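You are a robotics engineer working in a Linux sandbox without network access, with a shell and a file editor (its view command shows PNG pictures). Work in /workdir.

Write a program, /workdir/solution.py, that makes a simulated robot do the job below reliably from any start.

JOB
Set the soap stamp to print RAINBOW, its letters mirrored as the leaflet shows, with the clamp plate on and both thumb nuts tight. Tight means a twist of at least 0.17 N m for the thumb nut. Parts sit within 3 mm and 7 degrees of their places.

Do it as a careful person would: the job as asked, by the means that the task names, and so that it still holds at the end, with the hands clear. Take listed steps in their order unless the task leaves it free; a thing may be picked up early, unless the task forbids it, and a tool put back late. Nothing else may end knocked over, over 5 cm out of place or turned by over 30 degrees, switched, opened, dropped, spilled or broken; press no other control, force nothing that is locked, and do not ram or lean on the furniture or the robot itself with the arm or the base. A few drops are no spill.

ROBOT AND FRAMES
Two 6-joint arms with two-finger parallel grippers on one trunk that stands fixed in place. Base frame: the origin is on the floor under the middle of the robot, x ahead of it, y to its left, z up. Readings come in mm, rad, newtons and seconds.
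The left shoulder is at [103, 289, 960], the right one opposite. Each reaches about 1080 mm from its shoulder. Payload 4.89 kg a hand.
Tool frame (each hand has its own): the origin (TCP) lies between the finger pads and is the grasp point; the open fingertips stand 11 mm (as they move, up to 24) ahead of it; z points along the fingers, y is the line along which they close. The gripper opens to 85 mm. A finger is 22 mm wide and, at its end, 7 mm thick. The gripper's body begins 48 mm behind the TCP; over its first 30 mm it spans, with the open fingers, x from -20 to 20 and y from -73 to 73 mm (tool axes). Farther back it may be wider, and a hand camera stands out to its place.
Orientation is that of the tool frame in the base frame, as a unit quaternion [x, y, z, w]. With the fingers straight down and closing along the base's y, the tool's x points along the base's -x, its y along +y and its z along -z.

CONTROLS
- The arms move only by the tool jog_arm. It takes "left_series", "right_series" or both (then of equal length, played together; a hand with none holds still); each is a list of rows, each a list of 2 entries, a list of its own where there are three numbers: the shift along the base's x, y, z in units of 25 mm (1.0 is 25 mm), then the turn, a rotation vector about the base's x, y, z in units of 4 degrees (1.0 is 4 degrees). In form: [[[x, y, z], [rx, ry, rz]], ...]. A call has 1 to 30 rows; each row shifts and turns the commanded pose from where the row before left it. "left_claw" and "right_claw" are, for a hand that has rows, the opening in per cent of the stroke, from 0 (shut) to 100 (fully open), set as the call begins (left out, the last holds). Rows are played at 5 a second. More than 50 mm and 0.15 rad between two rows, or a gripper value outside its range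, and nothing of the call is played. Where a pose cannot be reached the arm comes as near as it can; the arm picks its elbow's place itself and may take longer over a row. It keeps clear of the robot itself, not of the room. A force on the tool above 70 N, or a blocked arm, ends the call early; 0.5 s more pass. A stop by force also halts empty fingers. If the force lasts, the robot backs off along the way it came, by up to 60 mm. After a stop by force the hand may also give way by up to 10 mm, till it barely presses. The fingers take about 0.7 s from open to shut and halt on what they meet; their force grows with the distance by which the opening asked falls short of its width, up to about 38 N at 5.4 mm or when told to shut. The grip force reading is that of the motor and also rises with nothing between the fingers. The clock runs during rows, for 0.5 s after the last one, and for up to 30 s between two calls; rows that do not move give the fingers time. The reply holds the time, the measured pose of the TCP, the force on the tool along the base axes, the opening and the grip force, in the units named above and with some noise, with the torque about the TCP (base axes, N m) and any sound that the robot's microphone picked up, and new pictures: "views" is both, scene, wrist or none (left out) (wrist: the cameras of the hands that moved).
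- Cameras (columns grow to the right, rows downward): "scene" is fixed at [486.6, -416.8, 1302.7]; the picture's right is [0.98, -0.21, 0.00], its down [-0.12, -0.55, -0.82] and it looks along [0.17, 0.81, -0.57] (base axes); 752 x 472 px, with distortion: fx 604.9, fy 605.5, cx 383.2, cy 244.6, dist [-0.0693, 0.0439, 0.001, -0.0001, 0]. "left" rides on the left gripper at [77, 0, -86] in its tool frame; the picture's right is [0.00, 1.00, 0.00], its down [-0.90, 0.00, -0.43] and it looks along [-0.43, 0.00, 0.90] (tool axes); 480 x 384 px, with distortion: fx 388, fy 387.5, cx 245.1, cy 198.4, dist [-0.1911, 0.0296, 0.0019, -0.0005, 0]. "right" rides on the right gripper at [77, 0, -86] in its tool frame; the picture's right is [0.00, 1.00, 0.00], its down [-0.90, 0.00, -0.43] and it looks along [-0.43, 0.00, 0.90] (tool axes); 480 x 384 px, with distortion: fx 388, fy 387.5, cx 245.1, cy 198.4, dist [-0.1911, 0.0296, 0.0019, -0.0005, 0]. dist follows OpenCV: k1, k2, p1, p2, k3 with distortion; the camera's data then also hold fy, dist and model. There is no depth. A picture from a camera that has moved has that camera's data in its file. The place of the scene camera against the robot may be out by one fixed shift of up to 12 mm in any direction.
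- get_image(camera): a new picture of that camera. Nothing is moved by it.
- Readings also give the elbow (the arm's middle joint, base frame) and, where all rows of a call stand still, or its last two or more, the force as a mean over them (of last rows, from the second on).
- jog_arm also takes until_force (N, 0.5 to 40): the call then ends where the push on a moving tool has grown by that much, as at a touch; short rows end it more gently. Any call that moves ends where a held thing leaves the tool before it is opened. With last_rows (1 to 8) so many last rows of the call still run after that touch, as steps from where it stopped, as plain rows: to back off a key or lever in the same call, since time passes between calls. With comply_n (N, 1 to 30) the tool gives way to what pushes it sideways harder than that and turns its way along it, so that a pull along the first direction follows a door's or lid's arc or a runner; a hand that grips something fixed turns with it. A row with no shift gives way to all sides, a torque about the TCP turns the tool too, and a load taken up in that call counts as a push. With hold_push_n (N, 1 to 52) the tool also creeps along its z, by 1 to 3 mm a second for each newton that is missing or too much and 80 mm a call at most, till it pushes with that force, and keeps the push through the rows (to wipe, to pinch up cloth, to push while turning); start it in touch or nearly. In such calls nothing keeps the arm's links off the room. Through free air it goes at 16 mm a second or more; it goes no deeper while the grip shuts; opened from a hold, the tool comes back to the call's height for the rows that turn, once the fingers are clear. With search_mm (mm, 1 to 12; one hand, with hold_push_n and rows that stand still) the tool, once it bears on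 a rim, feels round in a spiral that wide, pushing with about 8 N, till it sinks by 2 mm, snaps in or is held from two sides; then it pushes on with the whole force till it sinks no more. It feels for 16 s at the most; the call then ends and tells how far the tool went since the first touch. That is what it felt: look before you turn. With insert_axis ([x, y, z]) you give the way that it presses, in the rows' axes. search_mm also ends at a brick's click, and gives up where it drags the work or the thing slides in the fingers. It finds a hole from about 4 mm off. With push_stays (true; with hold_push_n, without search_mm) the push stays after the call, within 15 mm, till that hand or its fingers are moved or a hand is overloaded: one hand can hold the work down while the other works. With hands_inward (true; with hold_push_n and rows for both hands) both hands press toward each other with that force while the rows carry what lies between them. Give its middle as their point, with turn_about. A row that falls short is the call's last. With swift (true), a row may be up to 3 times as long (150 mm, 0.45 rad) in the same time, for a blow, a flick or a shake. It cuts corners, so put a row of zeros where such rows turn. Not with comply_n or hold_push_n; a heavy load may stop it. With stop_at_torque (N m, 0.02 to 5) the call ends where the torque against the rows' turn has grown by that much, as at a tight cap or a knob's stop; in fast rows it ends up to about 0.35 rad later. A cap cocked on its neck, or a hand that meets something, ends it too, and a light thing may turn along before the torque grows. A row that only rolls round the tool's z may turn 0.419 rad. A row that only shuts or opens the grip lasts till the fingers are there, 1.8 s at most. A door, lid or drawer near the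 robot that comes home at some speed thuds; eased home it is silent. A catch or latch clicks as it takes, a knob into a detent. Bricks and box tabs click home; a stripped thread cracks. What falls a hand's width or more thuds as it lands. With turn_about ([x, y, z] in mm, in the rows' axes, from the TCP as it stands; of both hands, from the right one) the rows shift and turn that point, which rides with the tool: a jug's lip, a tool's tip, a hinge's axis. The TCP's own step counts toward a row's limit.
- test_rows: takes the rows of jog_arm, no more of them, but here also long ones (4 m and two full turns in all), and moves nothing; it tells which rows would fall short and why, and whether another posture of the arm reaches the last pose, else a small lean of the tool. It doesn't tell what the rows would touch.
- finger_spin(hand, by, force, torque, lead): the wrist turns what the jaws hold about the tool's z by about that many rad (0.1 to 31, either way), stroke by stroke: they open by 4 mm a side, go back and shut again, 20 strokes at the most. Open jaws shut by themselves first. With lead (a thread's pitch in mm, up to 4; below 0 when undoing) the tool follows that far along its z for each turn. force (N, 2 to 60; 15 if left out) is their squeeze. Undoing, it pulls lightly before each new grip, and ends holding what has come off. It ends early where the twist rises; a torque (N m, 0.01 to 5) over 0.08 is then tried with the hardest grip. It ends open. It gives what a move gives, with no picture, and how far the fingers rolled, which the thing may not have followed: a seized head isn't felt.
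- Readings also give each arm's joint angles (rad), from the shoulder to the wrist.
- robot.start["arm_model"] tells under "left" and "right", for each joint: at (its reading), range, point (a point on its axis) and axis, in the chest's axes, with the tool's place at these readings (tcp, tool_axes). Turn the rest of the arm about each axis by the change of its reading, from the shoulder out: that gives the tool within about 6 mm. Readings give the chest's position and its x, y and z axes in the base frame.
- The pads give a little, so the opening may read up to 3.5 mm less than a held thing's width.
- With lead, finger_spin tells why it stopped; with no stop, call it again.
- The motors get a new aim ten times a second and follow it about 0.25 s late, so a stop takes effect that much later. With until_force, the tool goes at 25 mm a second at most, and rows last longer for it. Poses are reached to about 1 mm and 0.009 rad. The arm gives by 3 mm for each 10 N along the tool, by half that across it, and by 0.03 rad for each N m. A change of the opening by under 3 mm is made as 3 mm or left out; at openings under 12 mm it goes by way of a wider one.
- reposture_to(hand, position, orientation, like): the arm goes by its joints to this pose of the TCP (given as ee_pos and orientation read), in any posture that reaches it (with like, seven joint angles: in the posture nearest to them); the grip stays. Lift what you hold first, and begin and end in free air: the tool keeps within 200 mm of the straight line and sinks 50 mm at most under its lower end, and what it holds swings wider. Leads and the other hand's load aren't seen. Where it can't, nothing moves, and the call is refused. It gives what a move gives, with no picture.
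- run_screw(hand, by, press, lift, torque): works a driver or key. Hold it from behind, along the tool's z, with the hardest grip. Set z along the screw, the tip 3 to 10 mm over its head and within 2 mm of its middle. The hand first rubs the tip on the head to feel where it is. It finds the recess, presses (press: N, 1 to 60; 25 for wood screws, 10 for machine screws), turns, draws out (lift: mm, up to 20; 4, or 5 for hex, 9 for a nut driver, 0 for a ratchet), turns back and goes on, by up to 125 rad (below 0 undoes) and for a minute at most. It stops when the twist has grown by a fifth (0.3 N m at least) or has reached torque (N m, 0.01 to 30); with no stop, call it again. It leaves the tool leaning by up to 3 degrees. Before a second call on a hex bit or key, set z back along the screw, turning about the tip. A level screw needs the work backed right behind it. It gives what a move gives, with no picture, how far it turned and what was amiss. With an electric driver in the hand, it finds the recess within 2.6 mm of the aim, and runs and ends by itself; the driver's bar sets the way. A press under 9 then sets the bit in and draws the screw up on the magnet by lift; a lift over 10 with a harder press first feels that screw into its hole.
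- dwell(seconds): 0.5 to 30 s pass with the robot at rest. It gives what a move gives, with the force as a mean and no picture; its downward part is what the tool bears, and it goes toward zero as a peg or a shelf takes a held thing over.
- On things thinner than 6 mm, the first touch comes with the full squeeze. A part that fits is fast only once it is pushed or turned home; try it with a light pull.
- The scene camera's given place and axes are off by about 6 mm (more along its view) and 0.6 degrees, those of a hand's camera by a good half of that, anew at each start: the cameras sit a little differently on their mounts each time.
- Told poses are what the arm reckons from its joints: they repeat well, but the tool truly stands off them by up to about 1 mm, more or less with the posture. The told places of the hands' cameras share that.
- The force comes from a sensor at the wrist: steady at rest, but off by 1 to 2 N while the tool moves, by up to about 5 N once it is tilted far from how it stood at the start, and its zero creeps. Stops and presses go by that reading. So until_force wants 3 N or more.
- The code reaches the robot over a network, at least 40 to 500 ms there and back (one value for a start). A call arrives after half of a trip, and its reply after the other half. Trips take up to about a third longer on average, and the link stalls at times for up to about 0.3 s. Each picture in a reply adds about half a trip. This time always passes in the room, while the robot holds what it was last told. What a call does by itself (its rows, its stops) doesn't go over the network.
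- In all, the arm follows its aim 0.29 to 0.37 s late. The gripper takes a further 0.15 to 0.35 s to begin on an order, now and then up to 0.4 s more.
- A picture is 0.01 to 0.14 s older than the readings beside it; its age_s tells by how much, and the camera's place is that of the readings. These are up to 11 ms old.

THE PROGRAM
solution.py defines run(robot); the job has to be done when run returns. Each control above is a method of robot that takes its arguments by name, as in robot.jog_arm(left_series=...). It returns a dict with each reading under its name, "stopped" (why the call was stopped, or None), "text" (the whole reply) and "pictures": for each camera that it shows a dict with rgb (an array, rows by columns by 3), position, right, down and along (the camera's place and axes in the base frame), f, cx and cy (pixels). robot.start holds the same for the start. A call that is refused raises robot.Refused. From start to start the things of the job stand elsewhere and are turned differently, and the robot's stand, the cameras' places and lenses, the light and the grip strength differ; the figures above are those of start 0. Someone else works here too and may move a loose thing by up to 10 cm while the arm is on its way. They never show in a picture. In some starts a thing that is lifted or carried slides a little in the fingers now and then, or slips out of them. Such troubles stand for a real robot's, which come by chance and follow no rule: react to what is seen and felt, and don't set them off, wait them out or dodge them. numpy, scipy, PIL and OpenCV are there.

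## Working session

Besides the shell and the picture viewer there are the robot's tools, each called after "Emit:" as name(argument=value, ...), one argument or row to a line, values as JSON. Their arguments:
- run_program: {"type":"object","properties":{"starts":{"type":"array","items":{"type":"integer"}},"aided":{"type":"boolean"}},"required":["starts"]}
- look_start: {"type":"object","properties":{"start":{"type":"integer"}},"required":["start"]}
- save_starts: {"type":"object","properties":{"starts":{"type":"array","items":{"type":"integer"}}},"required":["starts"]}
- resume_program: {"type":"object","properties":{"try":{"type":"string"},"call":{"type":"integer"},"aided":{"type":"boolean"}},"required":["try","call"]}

Start 0 reads:
time_s: 0.0
left_ee_pos: [449.0, 407.4, 1037.0]
left_orientation: [0.0, 1.0, 0.0, 0.0]
left_contact_force: [0.0, 0.0, 0.0]
left_torque: [0.0, 0.0, 0.0]
left_grip_width: 85.0
left_gripper_force: 0.0
left_joint angles: [-0.319, -0.276, 0.0, 2.079, 1.801, 1.571, -0.319]
left_elbow: [-48.0, 376.9, 1369.0]
right_ee_pos: [559.1, -39.1, 1082.6]
right_orientation: [0.0, 1.0, 0.001, 0.0]
right_contact_force: [0.0, 0.0, 0.0]
right_torque: [0.0, 0.0, 0.0]
right_grip_width: 85.0
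right_gripper_force: 0.0
right_joint angles: [0.436, 0.293, 0.0, 1.386, 1.681, 1.569, 0.436]
right_elbow: [169.2, -362.1, 1366.9]
chest position: [0.0, 0.0, 960.0]
chest axes: [[1.0, 0.0, 0.0], [0.0, 1.0, 0.0], [0.0, 0.0, 1.0]]
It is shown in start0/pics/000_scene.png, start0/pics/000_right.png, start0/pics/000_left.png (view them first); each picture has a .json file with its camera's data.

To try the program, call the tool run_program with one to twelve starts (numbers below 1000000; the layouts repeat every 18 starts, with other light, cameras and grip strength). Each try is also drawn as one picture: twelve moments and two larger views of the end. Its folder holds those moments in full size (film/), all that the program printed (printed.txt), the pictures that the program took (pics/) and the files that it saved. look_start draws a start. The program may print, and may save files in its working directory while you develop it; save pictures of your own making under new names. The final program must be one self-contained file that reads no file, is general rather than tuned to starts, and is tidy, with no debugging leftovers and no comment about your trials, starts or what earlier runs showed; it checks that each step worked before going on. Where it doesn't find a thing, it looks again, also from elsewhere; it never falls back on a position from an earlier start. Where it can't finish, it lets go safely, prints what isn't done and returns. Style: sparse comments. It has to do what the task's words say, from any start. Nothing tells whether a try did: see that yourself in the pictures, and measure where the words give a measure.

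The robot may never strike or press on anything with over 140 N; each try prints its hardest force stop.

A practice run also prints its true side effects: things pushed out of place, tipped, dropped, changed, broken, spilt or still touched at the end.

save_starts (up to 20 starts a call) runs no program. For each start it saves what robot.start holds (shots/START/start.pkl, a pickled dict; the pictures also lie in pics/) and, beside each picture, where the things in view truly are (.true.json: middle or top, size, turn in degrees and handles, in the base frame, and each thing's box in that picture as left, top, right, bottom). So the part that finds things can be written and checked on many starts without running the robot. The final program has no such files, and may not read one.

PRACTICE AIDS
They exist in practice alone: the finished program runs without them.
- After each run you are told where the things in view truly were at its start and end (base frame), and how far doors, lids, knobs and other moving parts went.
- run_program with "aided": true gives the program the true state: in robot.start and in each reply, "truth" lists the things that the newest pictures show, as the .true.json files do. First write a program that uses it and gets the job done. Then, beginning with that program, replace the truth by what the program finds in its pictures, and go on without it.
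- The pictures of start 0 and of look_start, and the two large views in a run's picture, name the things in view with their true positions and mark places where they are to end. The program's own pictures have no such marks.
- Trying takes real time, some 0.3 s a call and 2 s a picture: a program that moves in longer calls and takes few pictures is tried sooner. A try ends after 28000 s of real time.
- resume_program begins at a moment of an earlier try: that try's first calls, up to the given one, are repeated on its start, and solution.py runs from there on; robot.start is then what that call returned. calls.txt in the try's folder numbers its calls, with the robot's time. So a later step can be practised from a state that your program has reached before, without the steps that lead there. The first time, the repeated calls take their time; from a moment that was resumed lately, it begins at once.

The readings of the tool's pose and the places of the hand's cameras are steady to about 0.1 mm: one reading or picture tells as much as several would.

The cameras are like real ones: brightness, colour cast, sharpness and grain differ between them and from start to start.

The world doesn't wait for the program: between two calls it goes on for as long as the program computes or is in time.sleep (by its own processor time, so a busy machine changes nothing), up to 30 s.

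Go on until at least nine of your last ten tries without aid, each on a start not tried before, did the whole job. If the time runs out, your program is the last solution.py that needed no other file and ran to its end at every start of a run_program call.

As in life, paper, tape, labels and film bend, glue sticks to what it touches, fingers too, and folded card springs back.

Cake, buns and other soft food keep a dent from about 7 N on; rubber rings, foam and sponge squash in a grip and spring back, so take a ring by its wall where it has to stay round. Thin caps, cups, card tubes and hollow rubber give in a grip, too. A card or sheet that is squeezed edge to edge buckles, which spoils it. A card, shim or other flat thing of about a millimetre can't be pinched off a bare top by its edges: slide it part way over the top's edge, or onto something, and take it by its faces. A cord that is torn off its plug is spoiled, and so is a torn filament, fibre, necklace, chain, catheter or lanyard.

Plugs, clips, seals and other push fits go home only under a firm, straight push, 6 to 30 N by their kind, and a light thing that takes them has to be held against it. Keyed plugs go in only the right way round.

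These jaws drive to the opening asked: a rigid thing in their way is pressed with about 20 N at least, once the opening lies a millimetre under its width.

```bash
cd /workdir; ls -laR . | head -50; cat start0/pics/*.json; nproc; free -g; python3 -c "import cv2, scipy, numpy; print(cv2.__version__, scipy.__version__, numpy.__version__)"
```

```text
.:
total 16
drwxr-xr-x  4 agent agent 4096 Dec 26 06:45 .
drwxr-xr-x 22 root  root  4096 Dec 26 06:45 ..
drwxr-xr-x  2 agent agent 4096 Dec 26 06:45 pics
drwxr-xr-x  3 agent agent 4096 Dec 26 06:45 start0

./pics:
total 8
drwxr-xr-x 2 agent agent 4096 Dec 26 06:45 .
drwxr-xr-x 4 agent agent 4096 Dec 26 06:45 ..

./start0:
total 12
drwxr-xr-x 3 agent agent 4096 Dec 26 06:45 .
drwxr-xr-x 4 agent agent 4096 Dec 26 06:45 ..
drwxr-xr-x 2 agent agent 4096 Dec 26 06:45 pics

./start0/pics:
total 1052
drwxr-xr-x 2 agent agent   4096 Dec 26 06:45 .
drwxr-xr-x 3 agent agent   4096 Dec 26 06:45 ..
-rw-r--r-- 1 agent agent    274 Jan  1  1970 000_left.json
-rw-r--r-- 1 agent agent 277928 Jan  1  1970 000_left.png
-rw-r--r-- 1 agent agent    272 Jan  1  1970 000_right.json
-rw-r--r-- 1 agent agent 268160 Jan  1  1970 000_right.png
-rw-r--r-- 1 agent agent    275 Jan  1  1970 000_scene.json
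-rw-r--r-- 1 agent agent 505156 Jan  1  1970 000_scene.png
{"position": [372.5, 407.5, 1123.7], "right": [0.0019, 1.0, -0.0003], "down": [0.9026, -0.0015, 0.4303], "along": [0.4303, -0.0011, -0.9026], "f": 388.0, "cx": 245.1, "cy": 198.4, "fy": 387.5, "dist": [-0.1911, 0.0296, 0.0019, -0.0005, 0], "model": "radial", "age_s": 0.097}{"position": [482.5, -38.8, 1167.6], "right": [0.0023, 1.0, 0.0012], "down": [0.9022, -0.0026, 0.4312], "along": [0.4312, 0.0001, -0.9022], "f": 388.0, "cx": 245.1, "cy": 198.4, "fy": 387.5, "dist": [-0.1911, 0.0296, 0.0019, -0.0005, 0], "model": "radial", "age_s": 0.091}{"position": [486.6, -416.8, 1302.7], "right": [0.9785, -0.2061, 0.0], "down": [-0.1168, -0.5543, -0.8241], "along": [0.1699, 0.8064, -0.5664], "f": 604.9, "cx": 383.2, "cy": 244.6, "fy": 605.5, "dist": [-0.0693, 0.0439, 0.001, -0.0001, 0], "model": "radial", "age_s": 0.091}2
               total        used        free      shared  buff/cache   available
Mem:               3           0           3           0           0           3
Swap:              0           0           0
4.12.0 1.16.1 2.3.5
```

View /workdir/start0/pics/000_scene.png

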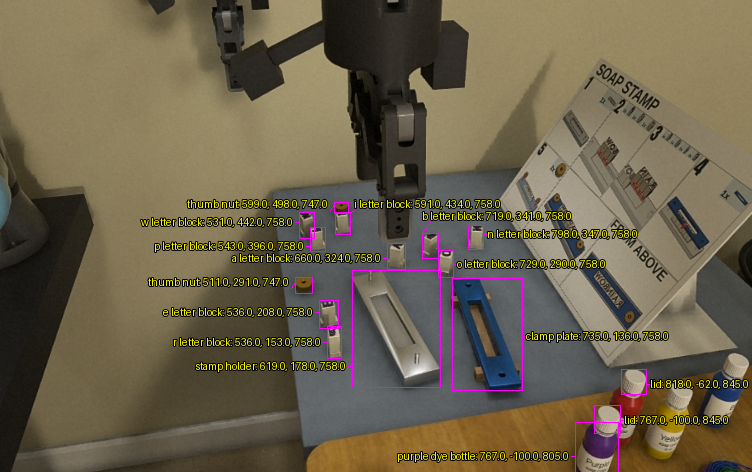

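View /workdir/start0/pics/000_right.png

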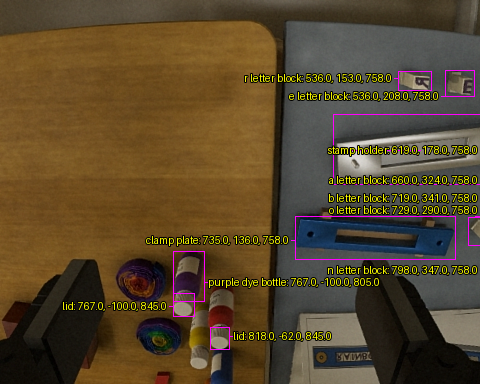

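View /workdir/start0/pics/000_left.png

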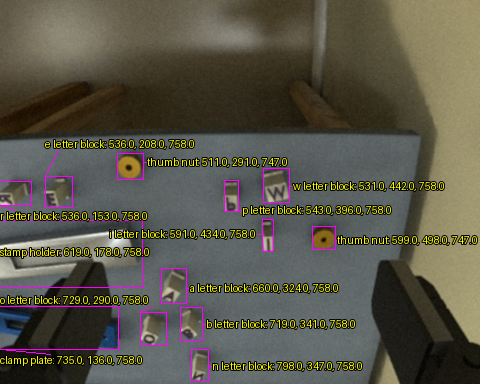

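Emit:
save_starts(
  starts=[0,1,2,3,4,5,6,7,8,9,10,11,12,13,14,15,16,17],
)

```text
shots/0: start.pkl, pics/000_scene.true.json, pics/000_right.true.json, pics/000_left.true.json
shots/1: start.pkl, pics/000_scene.true.json, pics/000_right.true.json, pics/000_left.true.json
shots/2: start.pkl, pics/000_scene.true.json, pics/000_right.true.json, pics/000_left.true.json
shots/3: start.pkl, pics/000_scene.true.json, pics/000_right.true.json, pics/000_left.true.json
shots/4: start.pkl, pics/000_scene.true.json, pics/000_right.true.json, pics/000_left.true.json
shots/5: start.pkl, pics/000_scene.true.json, pics/000_right.true.json, pics/000_left.true.json
shots/6: start.pkl, pics/000_scene.true.json, pics/000_right.true.json, pics/000_left.true.json
shots/7: start.pkl, pics/000_scene.true.json, pics/000_right.true.json, pics/000_left.true.json
shots/8: start.pkl, pics/000_scene.true.json, pics/000_right.true.json, pics/000_left.true.json
shots/9: start.pkl, pics/000_scene.true.json, pics/000_right.true.json, pics/000_left.true.json
shots/10: start.pkl, pics/000_scene.true.json, pics/000_right.true.json, pics/000_left.true.json
shots/11: start.pkl, pics/000_scene.true.json, pics/000_right.true.json, pics/000_left.true.json
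shots/12: start.pkl, pics/000_scene.true.json, pics/000_right.true.json, pics/000_left.true.json
shots/13: start.pkl, pics/000_scene.true.json, pics/000_right.true.json, pics/000_left.true.json
shots/14: start.pkl, pics/000_scene.true.json, pics/000_right.true.json, pics/000_left.true.json
shots/15: start.pkl, pics/000_scene.true.json, pics/000_right.true.json, pics/000_left.true.json
shots/16: start.pkl, pics/000_scene.true.json, pics/000_right.true.json, pics/000_left.true.json
shots/17: start.pkl, pics/000_scene.true.json, pics/000_right.true.json, pics/000_left.true.json
```

Emit:
look_start(
  start=1,
)

```text
time_s: 0.0
left_ee_pos: [496.0, 326.9, 1067.2]
left_orientation: [0.0, 1.0, 0.0, 0.0]
left_contact_force: [0.0, 0.0, 0.0]
left_torque: [0.0, 0.0, 0.0]
left_grip_width: 85.2
left_gripper_force: 0.1
left_joint angles: [-0.094, -0.143, 0.0, 1.895, 1.754, 1.571, -0.094]
left_elbow: [0.9, 406.9, 1381.2]
right_ee_pos: [551.1, -100.4, 983.6]
right_orientation: [-0.001, 1.0, 0.0, 0.0]
right_contact_force: [0.0, 0.0, 0.0]
right_torque: [0.0, 0.0, 0.0]
right_grip_width: 85.2
right_gripper_force: 0.0
right_joint angles: [0.346, 0.253, 0.0, 1.698, 1.953, 1.571, 0.344]
right_elbow: [157.9, -376.9, 1371.1]
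chest position: [-0.0, -0.1, 959.8]
chest axes: [[1.0, 0.0, 0.0], [0.0, 1.0, 0.0], [0.0, 0.0, 1.0]]
pictures: runs/002_start1/pics/000_scene.png, runs/002_start1/pics/000_right.png, runs/002_start1/pics/000_left.png
```

```bash
cd /workdir; cat shots/0/pics/000_scene.true.json; echo; cat shots/0/pics/000_left.true.json; echo; python3 -c "
import pickle
d=pickle.load(open('shots/0/start.pkl','rb'))
for k,v in d.items():
    if k=='pictures':
        for c,p in v.items(): print(c,{a:(b if a!='rgb' else b.shape) for a,b in p.items()})
    else: print(k,v)
"; ls shots/0/pics; python3 -m pip list 2>/dev/null; fc-list | head
```

```text
{"time_s": 0.0, "things": [{"name": "stamp holder", "centre": [619.0, 178.0, 758.0], "size": [212.0, 48.0, 37.0], "yaw": -82.0, "tilt": 0, "foot_top_z": [740.0, 777.0], "box": [352, 270, 440, 387]}, {"name": "w letter block", "centre": [531.0, 442.0, 758.0], "size": [21.0, 24.0, 36.0], "yaw": 104.0, "tilt": 0, "foot_top_z": [740.0, 776.0], "box": [299, 212, 314, 238]}, {"name": "o letter block", "centre": [729.0, 290.0, 758.0], "size": [17.0, 24.0, 36.0], "yaw": -32.0, "tilt": 0, "foot_top_z": [740.0, 776.0], "box": [438, 250, 453, 277]}, {"name": "b letter block", "centre": [719.0, 341.0, 758.0], "size": [14.0, 24.0, 36.0], "yaw": -55.0, "tilt": 0, "foot_top_z": [740.0, 776.0], "box": [422, 233, 438, 258]}, {"name": "n letter block", "centre": [798.0, 347.0, 758.0], "size": [15.0, 24.0, 36.0], "yaw": 70.0, "tilt": 0, "foot_top_z": [740.0, 776.0], "box": [468, 225, 483, 249]}, {"name": "i letter block", "centre": [591.0, 434.0, 758.0], "size": [10.0, 24.0, 36.0], "yaw": -86.0, "tilt": 0, "foot_top_z": [740.0, 776.0], "box": [335, 212, 350, 234]}, {"name": "a letter block", "centre": [660.0, 324.0, 758.0], "size": [16.0, 24.0, 36.0], "yaw": 57.0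, "tilt": 0, "foot_top_z": [740.0, 776.0], "box": [387, 243, 405, 269]}, {"name": "r letter block", "centre": [536.0, 153.0, 758.0], "size": [14.0, 24.0, 36.0], "yaw": 180.0, "tilt": 0, "foot_top_z": [740.0, 776.0], "box": [327, 326, 341, 358]}, {"name": "clamp plate", "centre": [735.0, 136.0, 758.0], "size": [208.0, 40.0, 8.0], "yaw": -95.0, "tilt": 0, "foot_top_z": [754.0, 762.0], "box": [452, 278, 522, 390]}, {"name": "thumb nut", "centre": [511.0, 291.0, 747.0], "size": [25.0, 25.0, 14.0], "yaw": -178.0, "tilt": 0, "foot_top_z": [740.0, 754.0], "box": [295, 277, 312, 293]}, {"name": "thumb nut", "centre": [599.0, 498.0, 747.0], "size": [25.0, 25.0, 14.0], "yaw": 111.0, "tilt": 0, "foot_top_z": [740.0, 754.0], "box": [334, 202, 348, 213]}, {"name": "p letter block", "centre": [543.0, 396.0, 758.0], "size": [13.0, 24.0, 36.0], "yaw": -87.0, "tilt": 0, "foot_top_z": [740.0, 776.0], "box": [310, 227, 325, 251]}, {"name": "lid", "centre": [767.0, -100.0, 845.0], "size": [21.0, 21.0, 16.0], "yaw": -20.0, "tilt": 0, "foot_top_z": [837.0, 853.0], "box": [594, 405, 620, 433]}, {"name": "lid", "centre": [818.0, -62.0, 845.0], "size": [21.0, 21.0, 16.0], "yaw": -40.0, "tilt": 0, "foot_top_z": [837.0, 853.0], "box": [621, 369, 646, 394]}, {"name": "e letter block", "centre": [536.0, 208.0, 758.0], "size": [12.0, 24.0, 36.0], "yaw": -88.0, "tilt": 0, "foot_top_z": [740.0, 776.0], "box": [319, 300, 338, 328]}, {"name": "purple dye bottle", "centre": [767.0, -100.0, 805.0], "size": [31.0, 31.0, 90.0], "yaw": -20.0, "tilt": 0, "foot_top_z": [760.0, 850.0], "box": [575, 422, 618, 485]}]}
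{"time_s": 0.0, "things": [{"name": "stamp holder", "centre": [619.0, 178.0, 758.0], "size": [212.0, 48.0, 37.0], "yaw": -82.0, "tilt": 0, "foot_top_z": [740.0, 777.0], "box": [-21, 220, 142, 287]}, {"name": "w letter block", "centre": [531.0, 442.0, 758.0], "size": [21.0, 24.0, 36.0], "yaw": 104.0, "tilt": 0, "foot_top_z": [740.0, 776.0], "box": [263, 168, 289, 202]}, {"name": "o letter block", "centre": [729.0, 290.0, 758.0], "size": [17.0, 24.0, 36.0], "yaw": -32.0, "tilt": 0, "foot_top_z": [740.0, 776.0], "box": [140, 312, 166, 345]}, {"name": "b letter block", "centre": [719.0, 341.0, 758.0], "size": [14.0, 24.0, 36.0], "yaw": -55.0, "tilt": 0, "foot_top_z": [740.0, 776.0], "box": [180, 307, 202, 340]}, {"name": "n letter block", "centre": [798.0, 347.0, 758.0], "size": [15.0, 24.0, 36.0], "yaw": 70.0, "tilt": 0, "foot_top_z": [740.0, 776.0], "box": [191, 349, 208, 381]}, {"name": "i letter block", "centre": [591.0, 434.0, 758.0], "size": [10.0, 24.0, 36.0], "yaw": -86.0, "tilt": 0, "foot_top_z": [740.0, 776.0], "box": [262, 219, 273, 251]}, {"name": "a letter block", "centre": [660.0, 324.0, 758.0], "size": [16.0, 24.0, 36.0], "yaw": 57.0, "tilt": 0, "foot_top_z": [740.0, 776.0], "box": [161, 268, 186, 303]}, {"name": "r letter block", "centre": [536.0, 153.0, 758.0], "size": [14.0, 24.0, 36.0], "yaw": 180.0, "tilt": 0, "foot_top_z": [740.0, 776.0], "box": [-3, 181, 31, 205]}, {"name": "clamp plate", "centre": [735.0, 136.0, 758.0], "size": [208.0, 40.0, 8.0], "yaw": -95.0, "tilt": 0, "foot_top_z": [754.0, 762.0], "box": [-17, 306, 118, 349]}, {"name": "thumb nut", "centre": [511.0, 291.0, 747.0], "size": [25.0, 25.0, 14.0], "yaw": -178.0, "tilt": 0, "foot_top_z": [740.0, 754.0], "box": [117, 153, 143, 179]}, {"name": "thumb nut", "centre": [599.0, 498.0, 747.0], "size":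 [25.0, 25.0, 14.0], "yaw": 111.0, "tilt": 0, "foot_top_z": [740.0, 754.0], "box": [312, 226, 335, 249]}, {"name": "p letter block", "centre": [543.0, 396.0, 758.0], "size": [13.0, 24.0, 36.0], "yaw": -87.0, "tilt": 0, "foot_top_z": [740.0, 776.0], "box": [224, 180, 238, 211]}, {"name": "lid", "centre": [767.0, -100.0, 845.0], "size": [21.0, 21.0, 16.0], "yaw": -20.0, "tilt": 0, "foot_top_z": [837.0, 853.0]}, {"name": "lid", "centre": [818.0, -62.0, 845.0], "size": [21.0, 21.0, 16.0], "yaw": -40.0, "tilt": 0, "foot_top_z": [837.0, 853.0]}, {"name": "e letter block", "centre": [536.0, 208.0, 758.0], "size": [12.0, 24.0, 36.0], "yaw": -88.0, "tilt": 0, "foot_top_z": [740.0, 776.0], "box": [45, 176, 72, 207]}, {"name": "purple dye bottle", "centre": [767.0, -100.0, 805.0], "size": [31.0, 31.0, 90.0], "yaw": -20.0, "tilt": 0, "foot_top_z": [760.0, 850.0]}]}
stopped None
text time_s: 0.0
left_ee_pos: [449.0, 407.4, 1037.0]
left_orientation: [0.0, 1.0, 0.0, 0.0]
left_contact_force: [0.0, 0.0, 0.0]
left_torque: [0.0, 0.0, 0.0]
left_grip_width: 85.0
left_gripper_force: 0.0
left_joint angles: [-0.319, -0.276, 0.0, 2.079, 1.801, 1.571, -0.319]
left_elbow: [-48.0, 376.9, 1369.0]
right_ee_pos: [559.1, -39.1, 1082.6]
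right_orientation: [0.0, 1.0, 0.001, 0.0]
right_contact_force: [0.0, 0.0, 0.0]
right_torque: [0.0, 0.0, 0.0]
right_grip_width: 85.0
right_gripper_force: 0.0
right_joint angles: [0.436, 0.293, 0.0, 1.386, 1.681, 1.569, 0.436]
right_elbow: [169.2, -362.1, 1366.9]
chest position: [0.0, 0.0, 960.0]
chest axes: [[1.0, 0.0, 0.0], [0.0, 1.0, 0.0], [0.0, 0.0, 1.0]]
time_s 0.0
left_ee_pos [449.0, 407.4, 1037.0]
left_orientation [0.0, 1.0, 0.0, 0.0]
left_contact_force [0.0, 0.0, 0.0]
left_torque [0.0, 0.0, 0.0]
left_grip_width 85.0
left_gripper_force 0.0
left_joint angles [-0.319, -0.276, 0.0, 2.079, 1.801, 1.571, -0.319]
left_elbow [-48.0, 376.9, 1369.0]
right_ee_pos [559.1, -39.1, 1082.6]
right_orientation [0.0, 1.0, 0.001, 0.0]
right_contact_force [0.0, 0.0, 0.0]
right_torque [0.0, 0.0, 0.0]
right_grip_width 85.0
right_gripper_force 0.0
right_joint angles [0.436, 0.293, 0.0, 1.386, 1.681, 1.569, 0.436]
right_elbow [169.2, -362.1, 1366.9]
chest position [0.0, 0.0, 960.0]
chest axes [[1.0, 0.0, 0.0], [0.0, 1.0, 0.0], [0.0, 0.0, 1.0]]
scene {'position': array([ 486.6, -416.8, 1302.7]), 'right': array([ 0.9785, -0.2061,  0.    ]), 'down': array([-0.1168, -0.5543, -0.8241]), 'along': array([ 0.1699,  0.8064, -0.5664]), 'f': 604.9, 'cx': 383.2, 'cy': 244.6, 'fy': 605.5, 'dist': array([-0.0693,  0.0439,  0.001 , -0.0001,  0.    ]), 'model': 'radial', 'age_s': 0.091, 'rgb': (472, 752, 3)}
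right {'position': array([ 482.5,  -38.8, 1167.6]), 'right': array([0.0023, 1.    , 0.0012]), 'down': array([ 0.9022, -0.0026,  0.4312]), 'along': array([ 4.312e-01,  1.000e-04, -9.022e-01]), 'f': 388.0, 'cx': 245.1, 'cy': 198.4, 'fy': 387.5, 'dist': array([-0.1911,  0.0296,  0.0019, -0.0005,  0.    ]), 'model': 'radial', 'age_s': 0.091, 'rgb': (384, 480, 3)}
left {'position': array([ 372.5,  407.5, 1123.7]), 'right': array([ 1.9e-03,  1.0e+00, -3.0e-04]), 'down': array([ 0.9026, -0.0015,  0.4303]), 'along': array([ 0.4303, -0.0011, -0.9026]), 'f': 388.0, 'cx': 245.1, 'cy': 198.4, 'fy': 387.5, 'dist': array([-0.1911,  0.0296,  0.0019, -0.0005,  0.    ]), 'model': 'radial', 'age_s': 0.097, 'rgb': (384, 480, 3)}
arm_model {'left': {'at': [-0.31887, -0.27646, 0.0, 2.07834, 1.80135, 1.57062, -0.31922], 'range': [[-2.96706, 2.96706], [-1.65806, 1.95477], [0.0, 0.0], [0.03491, 2.86234], [-1.15192, 4.76475], [-2.96706, 2.96706], [-3.05433, 3.05433]], 'point': [[60.0, 420.0, 0.0], [103.3, 289.0, 0.0], [103.3, 289.0, 0.0], [-48.0, 377.0, 408.9], [314.4, 496.6, 319.1], [354.2, 376.0, 319.1], [449.1, 407.3, 219.1]], 'axis': [[0.0, 0.0, -1.0], [-0.3135, 0.9496, 0.0], [0.0, 0.0, 0.0], [-0.3135, 0.9496, 0.0], [0.3135, -0.9496, 0.0], [0.9496, 0.3135, -0.0005], [0.0004, 0.0003, 1.0]], 'slides': [False, False, False, False, False, False, False], 'tcp': [449.1, 407.3, 77.0], 'tool_axes': [[-1.0, 0.0003, 0.0004], [0.0003, 1.0, -0.0003], [-0.0004, -0.0003, -1.0]]}, 'right': {'at': [0.43651, 0.29409, 0.0, 1.38509, 1.68058, 1.56975, 0.43686], 'range': [[-2.96706, 2.96706], [-1.65806, 1.95477], [0.0, 0.0], [0.03491, 2.86234], [-1.15192, 4.76475], [-2.96706, 2.96706], [-3.05433, 3.05433]], 'point': [[60.0, -420.0, 0.0], [1.7, -294.9, 0.0], [1.7, -294.9, 0.0], [168.7, -361.6, 406.8], [521.8, -196.8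, 364.4], [468.1, -81.7, 364.4], [558.8, -39.3, 264.5]], 'axis': [[0.0, 0.0, 1.0], [-0.4228, 0.9062, 0.0], [0.0, 0.0, 0.0], [-0.4228, 0.9062, 0.0], [0.4228, -0.9062, 0.0], [-0.9062, -0.4228, -0.0014], [0.0009, 0.0015, -1.0]], 'slides': [False, False, False, False, False, False, False], 'tcp': [559.0, -39.1, 122.5], 'tool_axes': [[-1.0, 0.0004, -0.0009], [0.0004, 1.0, 0.0015], [0.0009, 0.0015, -1.0]]}}
000_left.json
000_left.png
000_left.true.json
000_right.json
000_right.png
000_right.true.json
000_scene.json
000_scene.png
000_scene.true.jsonbash: fc-list: command not found
```

View /workdir/runs/002_start1/pics/000_scene.png

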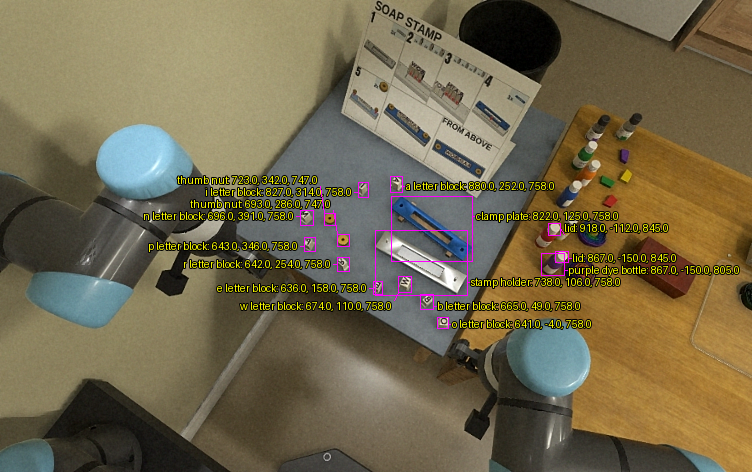

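```bash
cd /workdir; mkdir -p view; cat > tools_montage.py <<'E'
import sys
from PIL import Image
def montage(files,out,cols,scale=1.0):
    ims=[Image.open(f).convert('RGB') for f in files]
    w=int(max(i.width for i in ims)*scale);h=int(max(i.height for i in ims)*scale)
    rows=(len(ims)+cols-1)//cols
    M=Image.new('RGB',(w*cols,h*rows))
    for k,i in enumerate(ims):
        M.paste(i.resize((int(i.width*scale),int(i.height*scale)),Image.LANCZOS),((k%cols)*w,(k//cols)*h))
    M.save(out)
if __name__=='__main__':
    montage(sys.argv[4:],sys.argv[1],int(sys.argv[2]),float(sys.argv[3]))
E
python3 tools_montage.py view/s0.png 3 0.85 shots/{0..8}/pics/000_scene.png; python3 tools_montage.py view/s1.png 3 0.85 shots/{9..17}/pics/000_scene.png
python3 - <<'E'
import json,pickle,numpy as np
for s in range(18):
    d=pickle.load(open(f'shots/{s}/start.pkl','rb'))
    th={}
    for c in ['scene','left','right']:
        for t in json.load(open(f'shots/{s}/pics/000_{c}.true.json'))['things']:
            th[(t['name'],tuple(t['centre']))]=t
    print('==',s,'L',d['left_ee_pos'],'R',d['right_ee_pos'],'cam',d['pictures']['scene']['position'], d['chest position'])
    print('  ','; '.join(f"{t['name'].replace(' letter block','')} {[int(x) for x in t['centre']]} {int(t['yaw'])}"+(f" {t['size']}" if ('letter' not in t['name'] and 'nut' not in t['name'] and s<3) else '') for k,t in sorted(th.items()) if t['name'] not in('lid',)))
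E
```

```text
== 0 L [449.0, 407.4, 1037.0] R [559.1, -39.1, 1082.6] cam [ 486.6 -416.8 1302.7] [0.0, 0.0, 960.0]
   a [660, 324, 758] 57; b [719, 341, 758] -55; clamp plate [735, 136, 758] -95 [208.0, 40.0, 8.0]; e [536, 208, 758] -88; i [591, 434, 758] -86; n [798, 347, 758] 70; o [729, 290, 758] -32; p [543, 396, 758] -87; purple dye bottle [767, -100, 805] -20 [31.0, 31.0, 90.0]; r [536, 153, 758] 180; stamp holder [619, 178, 758] -82 [212.0, 48.0, 37.0]; thumb nut [511, 291, 747] -178; thumb nut [599, 498, 747] 111; w [531, 442, 758] 104
== 1 L [496.0, 326.9, 1067.2] R [551.1, -100.4, 983.6] cam [ 421.2   11.8 1719.8] [-0.0, -0.1, 959.8]
   a [880, 252, 758] 176; b [665, 49, 758] -106; clamp plate [822, 125, 758] -98 [208.0, 40.0, 8.0]; e [636, 158, 758] -88; i [827, 314, 758] -97; n [696, 391, 758] -102; o [641, -4, 758] 28; p [643, 346, 758] -87; purple dye bottle [867, -150, 805] -20 [31.0, 31.0, 90.0]; r [642, 254, 758] 169; stamp holder [738, 106, 758] -90 [212.0, 48.0, 37.0]; thumb nut [693, 286, 747] 120; thumb nut [723, 342, 747] 70; w [674, 110, 758] 6
== 2 L [479.4, 434.0, 980.8] R [560.8, -19.7, 1064.4] cam [ 483.  -384.2 1308.1] [0.1, 0.1, 959.9]
   a [717, 376, 758] 30; b [681, 71, 758] 24; clamp plate [813, 197, 758] -86 [208.0, 40.0, 8.0]; e [636, 208, 758] -88; i [912, 109, 758] 89; n [640, 299, 758] -104; o [765, 484, 758] -3; p [643, 396, 758] -87; purple dye bottle [867, -100, 805] -20 [31.0, 31.0, 90.0]; r [638, 350, 758] -60; stamp holder [719, 216, 758] -88 [212.0, 48.0, 37.0]; thumb nut [643, 151, 747] -96; thumb nut [923, 152, 747] 114; w [764, 359, 758] 16
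== 3 L [636.7, 360.0, 992.3] R [536.3, -163.3, 1085.9] cam [ 497.4   87.5 1731.1] [0.1, -0.1, 960.0]
   a [782, 298, 758] 152; b [631, 289, 758] -152; clamp plate [811, 111, 758] -91; e [636, 158, 758] -88; i [647, 492, 758] 145; leaflet [1033, 250, 873] -93; n [827, 276, 758] -172; o [694, 16, 758] 163; p [643, 346, 758] -87; plate rest [811, 111, 747] -91; r [789, 251, 758] -83; stamp holder [704, 161, 758] -89; thumb nut [623, 22, 747] 16; thumb nut [662, 391, 747] -32; w [623, 194, 758] -169
== 4 L [418.4, 373.4, 1084.1] R [558.5, -45.8, 1086.9] cam [  63.5 -184.6 1878.9] [-0.1, -0.2, 960.0]
   a [837, 381, 758] 15; b [709, -3, 758] 32; clamp plate [831, 55, 758] -95; e [636, 158, 758] -88; i [742, 362, 758] -171; n [854, 207, 758] 159; o [621, 289, 758] 174; p [643, 346, 758] -87; purple dye bottle [867, -150, 805] -20; r [661, 299, 758] -110; stamp holder [722, 144, 758] -81; thumb nut [629, 431, 747] -48; thumb nut [633, 225, 747] -76; w [829, 284, 758] 144
== 5 L [482.1, 454.5, 1021.7] R [597.4, -66.1, 989.6] cam [  12.7 -601.1 2076.1] [0.0, 0.1, 960.1]
   a [905, 357, 758] 139; b [863, 401, 758] 78; clamp plate [866, 194, 758] -95; e [686, 258, 758] -88; i [771, 408, 758] 43; n [852, 324, 758] -83; o [689, 109, 758] 13; p [693, 446, 758] -87; purple dye bottle [917, -50, 805] -20; r [678, 68, 758] 94; stamp holder [776, 241, 758] -82; thumb nut [778, 474, 747] 25; thumb nut [842, 537, 747] 157; w [690, 378, 758] 92
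== 6 L [404.3, 504.9, 1054.4] R [558.7, 49.4, 1021.8] cam [ 414.9   77.1 1651.1] [-0.1, 0.1, 959.9]
   a [733, 382, 758] 5; b [545, 332, 758] -157; clamp plate [712, 158, 758] -101; i [525, 220, 758] 148; n [633, 586, 758] 25; o [539, 178, 758] -115; p [543, 446, 758] -87; plate rest [712, 158, 747] -101; purple dye bottle [767, -50, 805] -20; r [806, 196, 758] 121; stamp holder [619, 230, 758] -87; thumb nut [561, 515, 747] 165; thumb nut [639, 484, 747] -40; w [734, 323, 758] 160
== 7 L [485.7, 550.0, 986.4] R [471.1, 56.2, 1010.2] cam [ 350.2 -588.3 1560.9] [0.1, -0.0, 959.8]
   a [782, 485, 758] -116; b [597, 83, 758] 139; clamp plate [822, 243, 758] -90; e [636, 258, 758] -88; i [670, 207, 758] 53; n [860, 443, 758] -66; o [624, 377, 758] -65; p [643, 446, 758] -87; r [893, 176, 758] 36; stamp holder [735, 230, 758] -86; thumb nut [698, 377, 747] 154; thumb nut [790, 435, 747] -131; w [888, 268, 758] 0
== 8 L [431.7, 357.6, 1078.3] R [553.5, -88.2, 1005.0] cam [ 549.7   34.3 1689.5] [-0.0, -0.1, 959.8]
   a [657, 297, 758] -12; b [644, 200, 758] 32; clamp plate [853, 135, 758] -66; e [636, 158, 758] -88; i [642, 63, 758] 157; n [801, 309, 758] -43; o [676, 431, 758] 130; p [643, 346, 758] -87; purple dye bottle [867, -150, 805] -20; r [812, -3, 758] 175; stamp holder [715, 135, 758] -91; thumb nut [612, 106, 747] -99; thumb nut [854, 281, 747] -21; w [832, 363, 758] 98
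== 9 L [556.9, 366.5, 1088.2] R [559.0, -40.2, 1014.8] cam [ 505.5 -223.2 1573.8] [-0.1, 0.0, 960.0]
   a [694, 357, 758] 93; b [736, 27, 758] 86; clamp plate [945, 93, 758] -88; e [736, 158, 758] -88; i [723, 120, 758] -107; n [842, 322, 758] 166; o [881, 240, 758] -9; p [743, 346, 758] -87; r [739, 72, 758] 74; stamp holder [825, 125, 758] -90; thumb nut [897, 389, 747] -175; thumb nut [931, 230, 747] -106; w [711, 448, 758] 20
== 10 L [447.6, 466.6, 1013.2] R [554.5, -81.2, 1090.5] cam [ 468.9  136.2 1704.5] [0.1, -0.2, 960.1]
   a [651, 450, 758] -81; b [711, 342, 758] -149; clamp plate [806, 155, 758] -88; e [636, 208, 758] -88; i [628, 111, 758] -165; n [754, 542, 758] 6; o [624, 71, 758] -102; p [643, 396, 758] -87; purple dye bottle [867, -100, 805] -20; r [633, 152, 758] 180; stamp holder [724, 168, 758] -89; thumb nut [696, 26, 747] -111; thumb nut [747, 389, 747] 104; w [618, 309, 758] -116
== 11 L [434.6, 353.6, 1089.9] R [560.2, -15.1, 1075.3] cam [ 158.9 -105.2 1454.3] [-0.0, -0.1, 960.0]
   a [622, 69, 758] 10; b [783, 183, 758] -176; clamp plate [720, 126, 758] -82; e [536, 158, 758] -88; i [597, 349, 758] -84; n [535, 254, 758] -114; o [611, 156, 758] -86; p [543, 346, 758] -87; purple dye bottle [767, -150, 805] -20; r [640, -17, 758] 179; stamp holder [703, 391, 758] 116; thumb nut [556, 40, 747] -4; thumb nut [575, 205, 747] 90; w [535, 409, 758] 93
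== 12 L [405.5, 387.2, 1033.7] R [560.7, -11.4, 989.6] cam [  39.4 -683.6 1172.1] [-0.0, -0.1, 959.9]
   a [717, 273, 758] 44; b [664, 5, 758] -46; clamp plate [812, 112, 758] -87; e [636, 158, 758] -88; i [639, 381, 758] 169; n [685, 354, 758] -65; o [728, 372, 758] -162; p [643, 346, 758] -87; plate rest [812, 112, 747] -87; purple dye bottle [867, -150, 805] -20; r [636, 217, 758] 174; stamp holder [732, 123, 758] -90; thumb nut [781, 447, 747] 112; thumb nut [838, 273, 747] 122; w [882, 12, 758] -128
== 13 L [460.7, 426.2, 1006.8] R [594.9, -90.0, 1017.9] cam [ 235.3 -192.7 1511.2] [0.0, -0.1, 959.9]
   a [670, 503, 758] -106; b [667, 47, 758] -124; clamp plate [866, 148, 758] -93; e [686, 208, 758] -88; i [699, 89, 758] -162; n [663, 310, 758] -63; o [936, 122, 758] -111; p [693, 396, 758] -87; purple dye bottle [917, -100, 805] -20; r [792, 51, 758] -87; red dye bottle [968, -62, 805] -40; stamp holder [768, 206, 758] -80; thumb nut [779, 351, 747] -160; thumb nut [882, 337, 747] 24; w [944, 268, 758] 127
== 14 L [526.6, 361.7, 1060.4] R [548.6, -115.0, 1046.8] cam [ 198.9 -217.6 1465.7] [-0.1, 0.1, 960.0]
   a [598, 307, 758] -1; b [822, 124, 758] 122; clamp plate [720, 90, 758] -100; i [591, 386, 758] -97; n [531, 233, 758] 156; o [574, 9, 758] 48; p [543, 346, 758] -87; purple dye bottle [767, -150, 805] -20; r [793, 254, 758] 99; stamp holder [636, 159, 758] -91; thumb nut [616, 506, 747] 148; thumb nut [758, 320, 747] -107; w [712, 355, 758] 176
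== 15 L [451.7, 331.8, 1027.9] R [557.8, -54.4, 1026.7] cam [ 496.8  424.8 1652.1] [-0.0, -0.1, 960.1]
   a [661, 395, 758] -68; b [510, 19, 758] 102; clamp plate [695, 122, 758] -87; e [536, 158, 758] -88; i [818, 127, 758] 70; n [567, 300, 758] 148; o [608, 366, 758] 118; p [543, 346, 758] -87; purple dye bottle [767, -150, 805] -20; r [514, 105, 758] -107; stamp holder [606, 126, 758] -87; thumb nut [652, -16, 747] -128; thumb nut [764, 316, 747] -129; w [717, 306, 758] -81
== 16 L [436.2, 352.2, 1079.3] R [610.6, -21.8, 985.5] cam [ 365.    58.7 1676.4] [-0.0, 0.1, 960.0]
   a [530, 424, 758] 17; b [805, 228, 758] 145; clamp plate [718, 119, 758] -86; e [536, 158, 758] -88; i [763, 355, 758] -117; n [808, 140, 758] 46; o [553, 220, 758] 160; plate rest [718, 119, 747] -86; purple dye bottle [767, -150, 805] -20; r [542, 42, 758] -155; red dye bottle [818, -112, 805] -40; stamp holder [623, 154, 758] -95; thumb nut [632, 488, 747] 124; thumb nut [688, 330, 747] 133; w [558, 311, 758] -3
== 17 L [442.6, 535.4, 1039.4] R [467.3, 81.6, 993.4] cam [ 439.6  167.2 1673.2] [-0.2, -0.2, 960.2]
   a [649, 395, 758] -22; b [493, 439, 758] -103; clamp plate [684, 249, 758] -83; e [486, 308, 758] -88; i [753, 266, 758] -146; n [630, 645, 758] 149; o [488, 581, 758] 141; p [493, 496, 758] -87; purple dye bottle [717, 0, 805] -20; r [562, 410, 758] -141; stamp holder [575, 238, 758] -102; thumb nut [487, 198, 747] -125; thumb nut [544, 564, 747] 116; w [628, 455, 758] -150
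```

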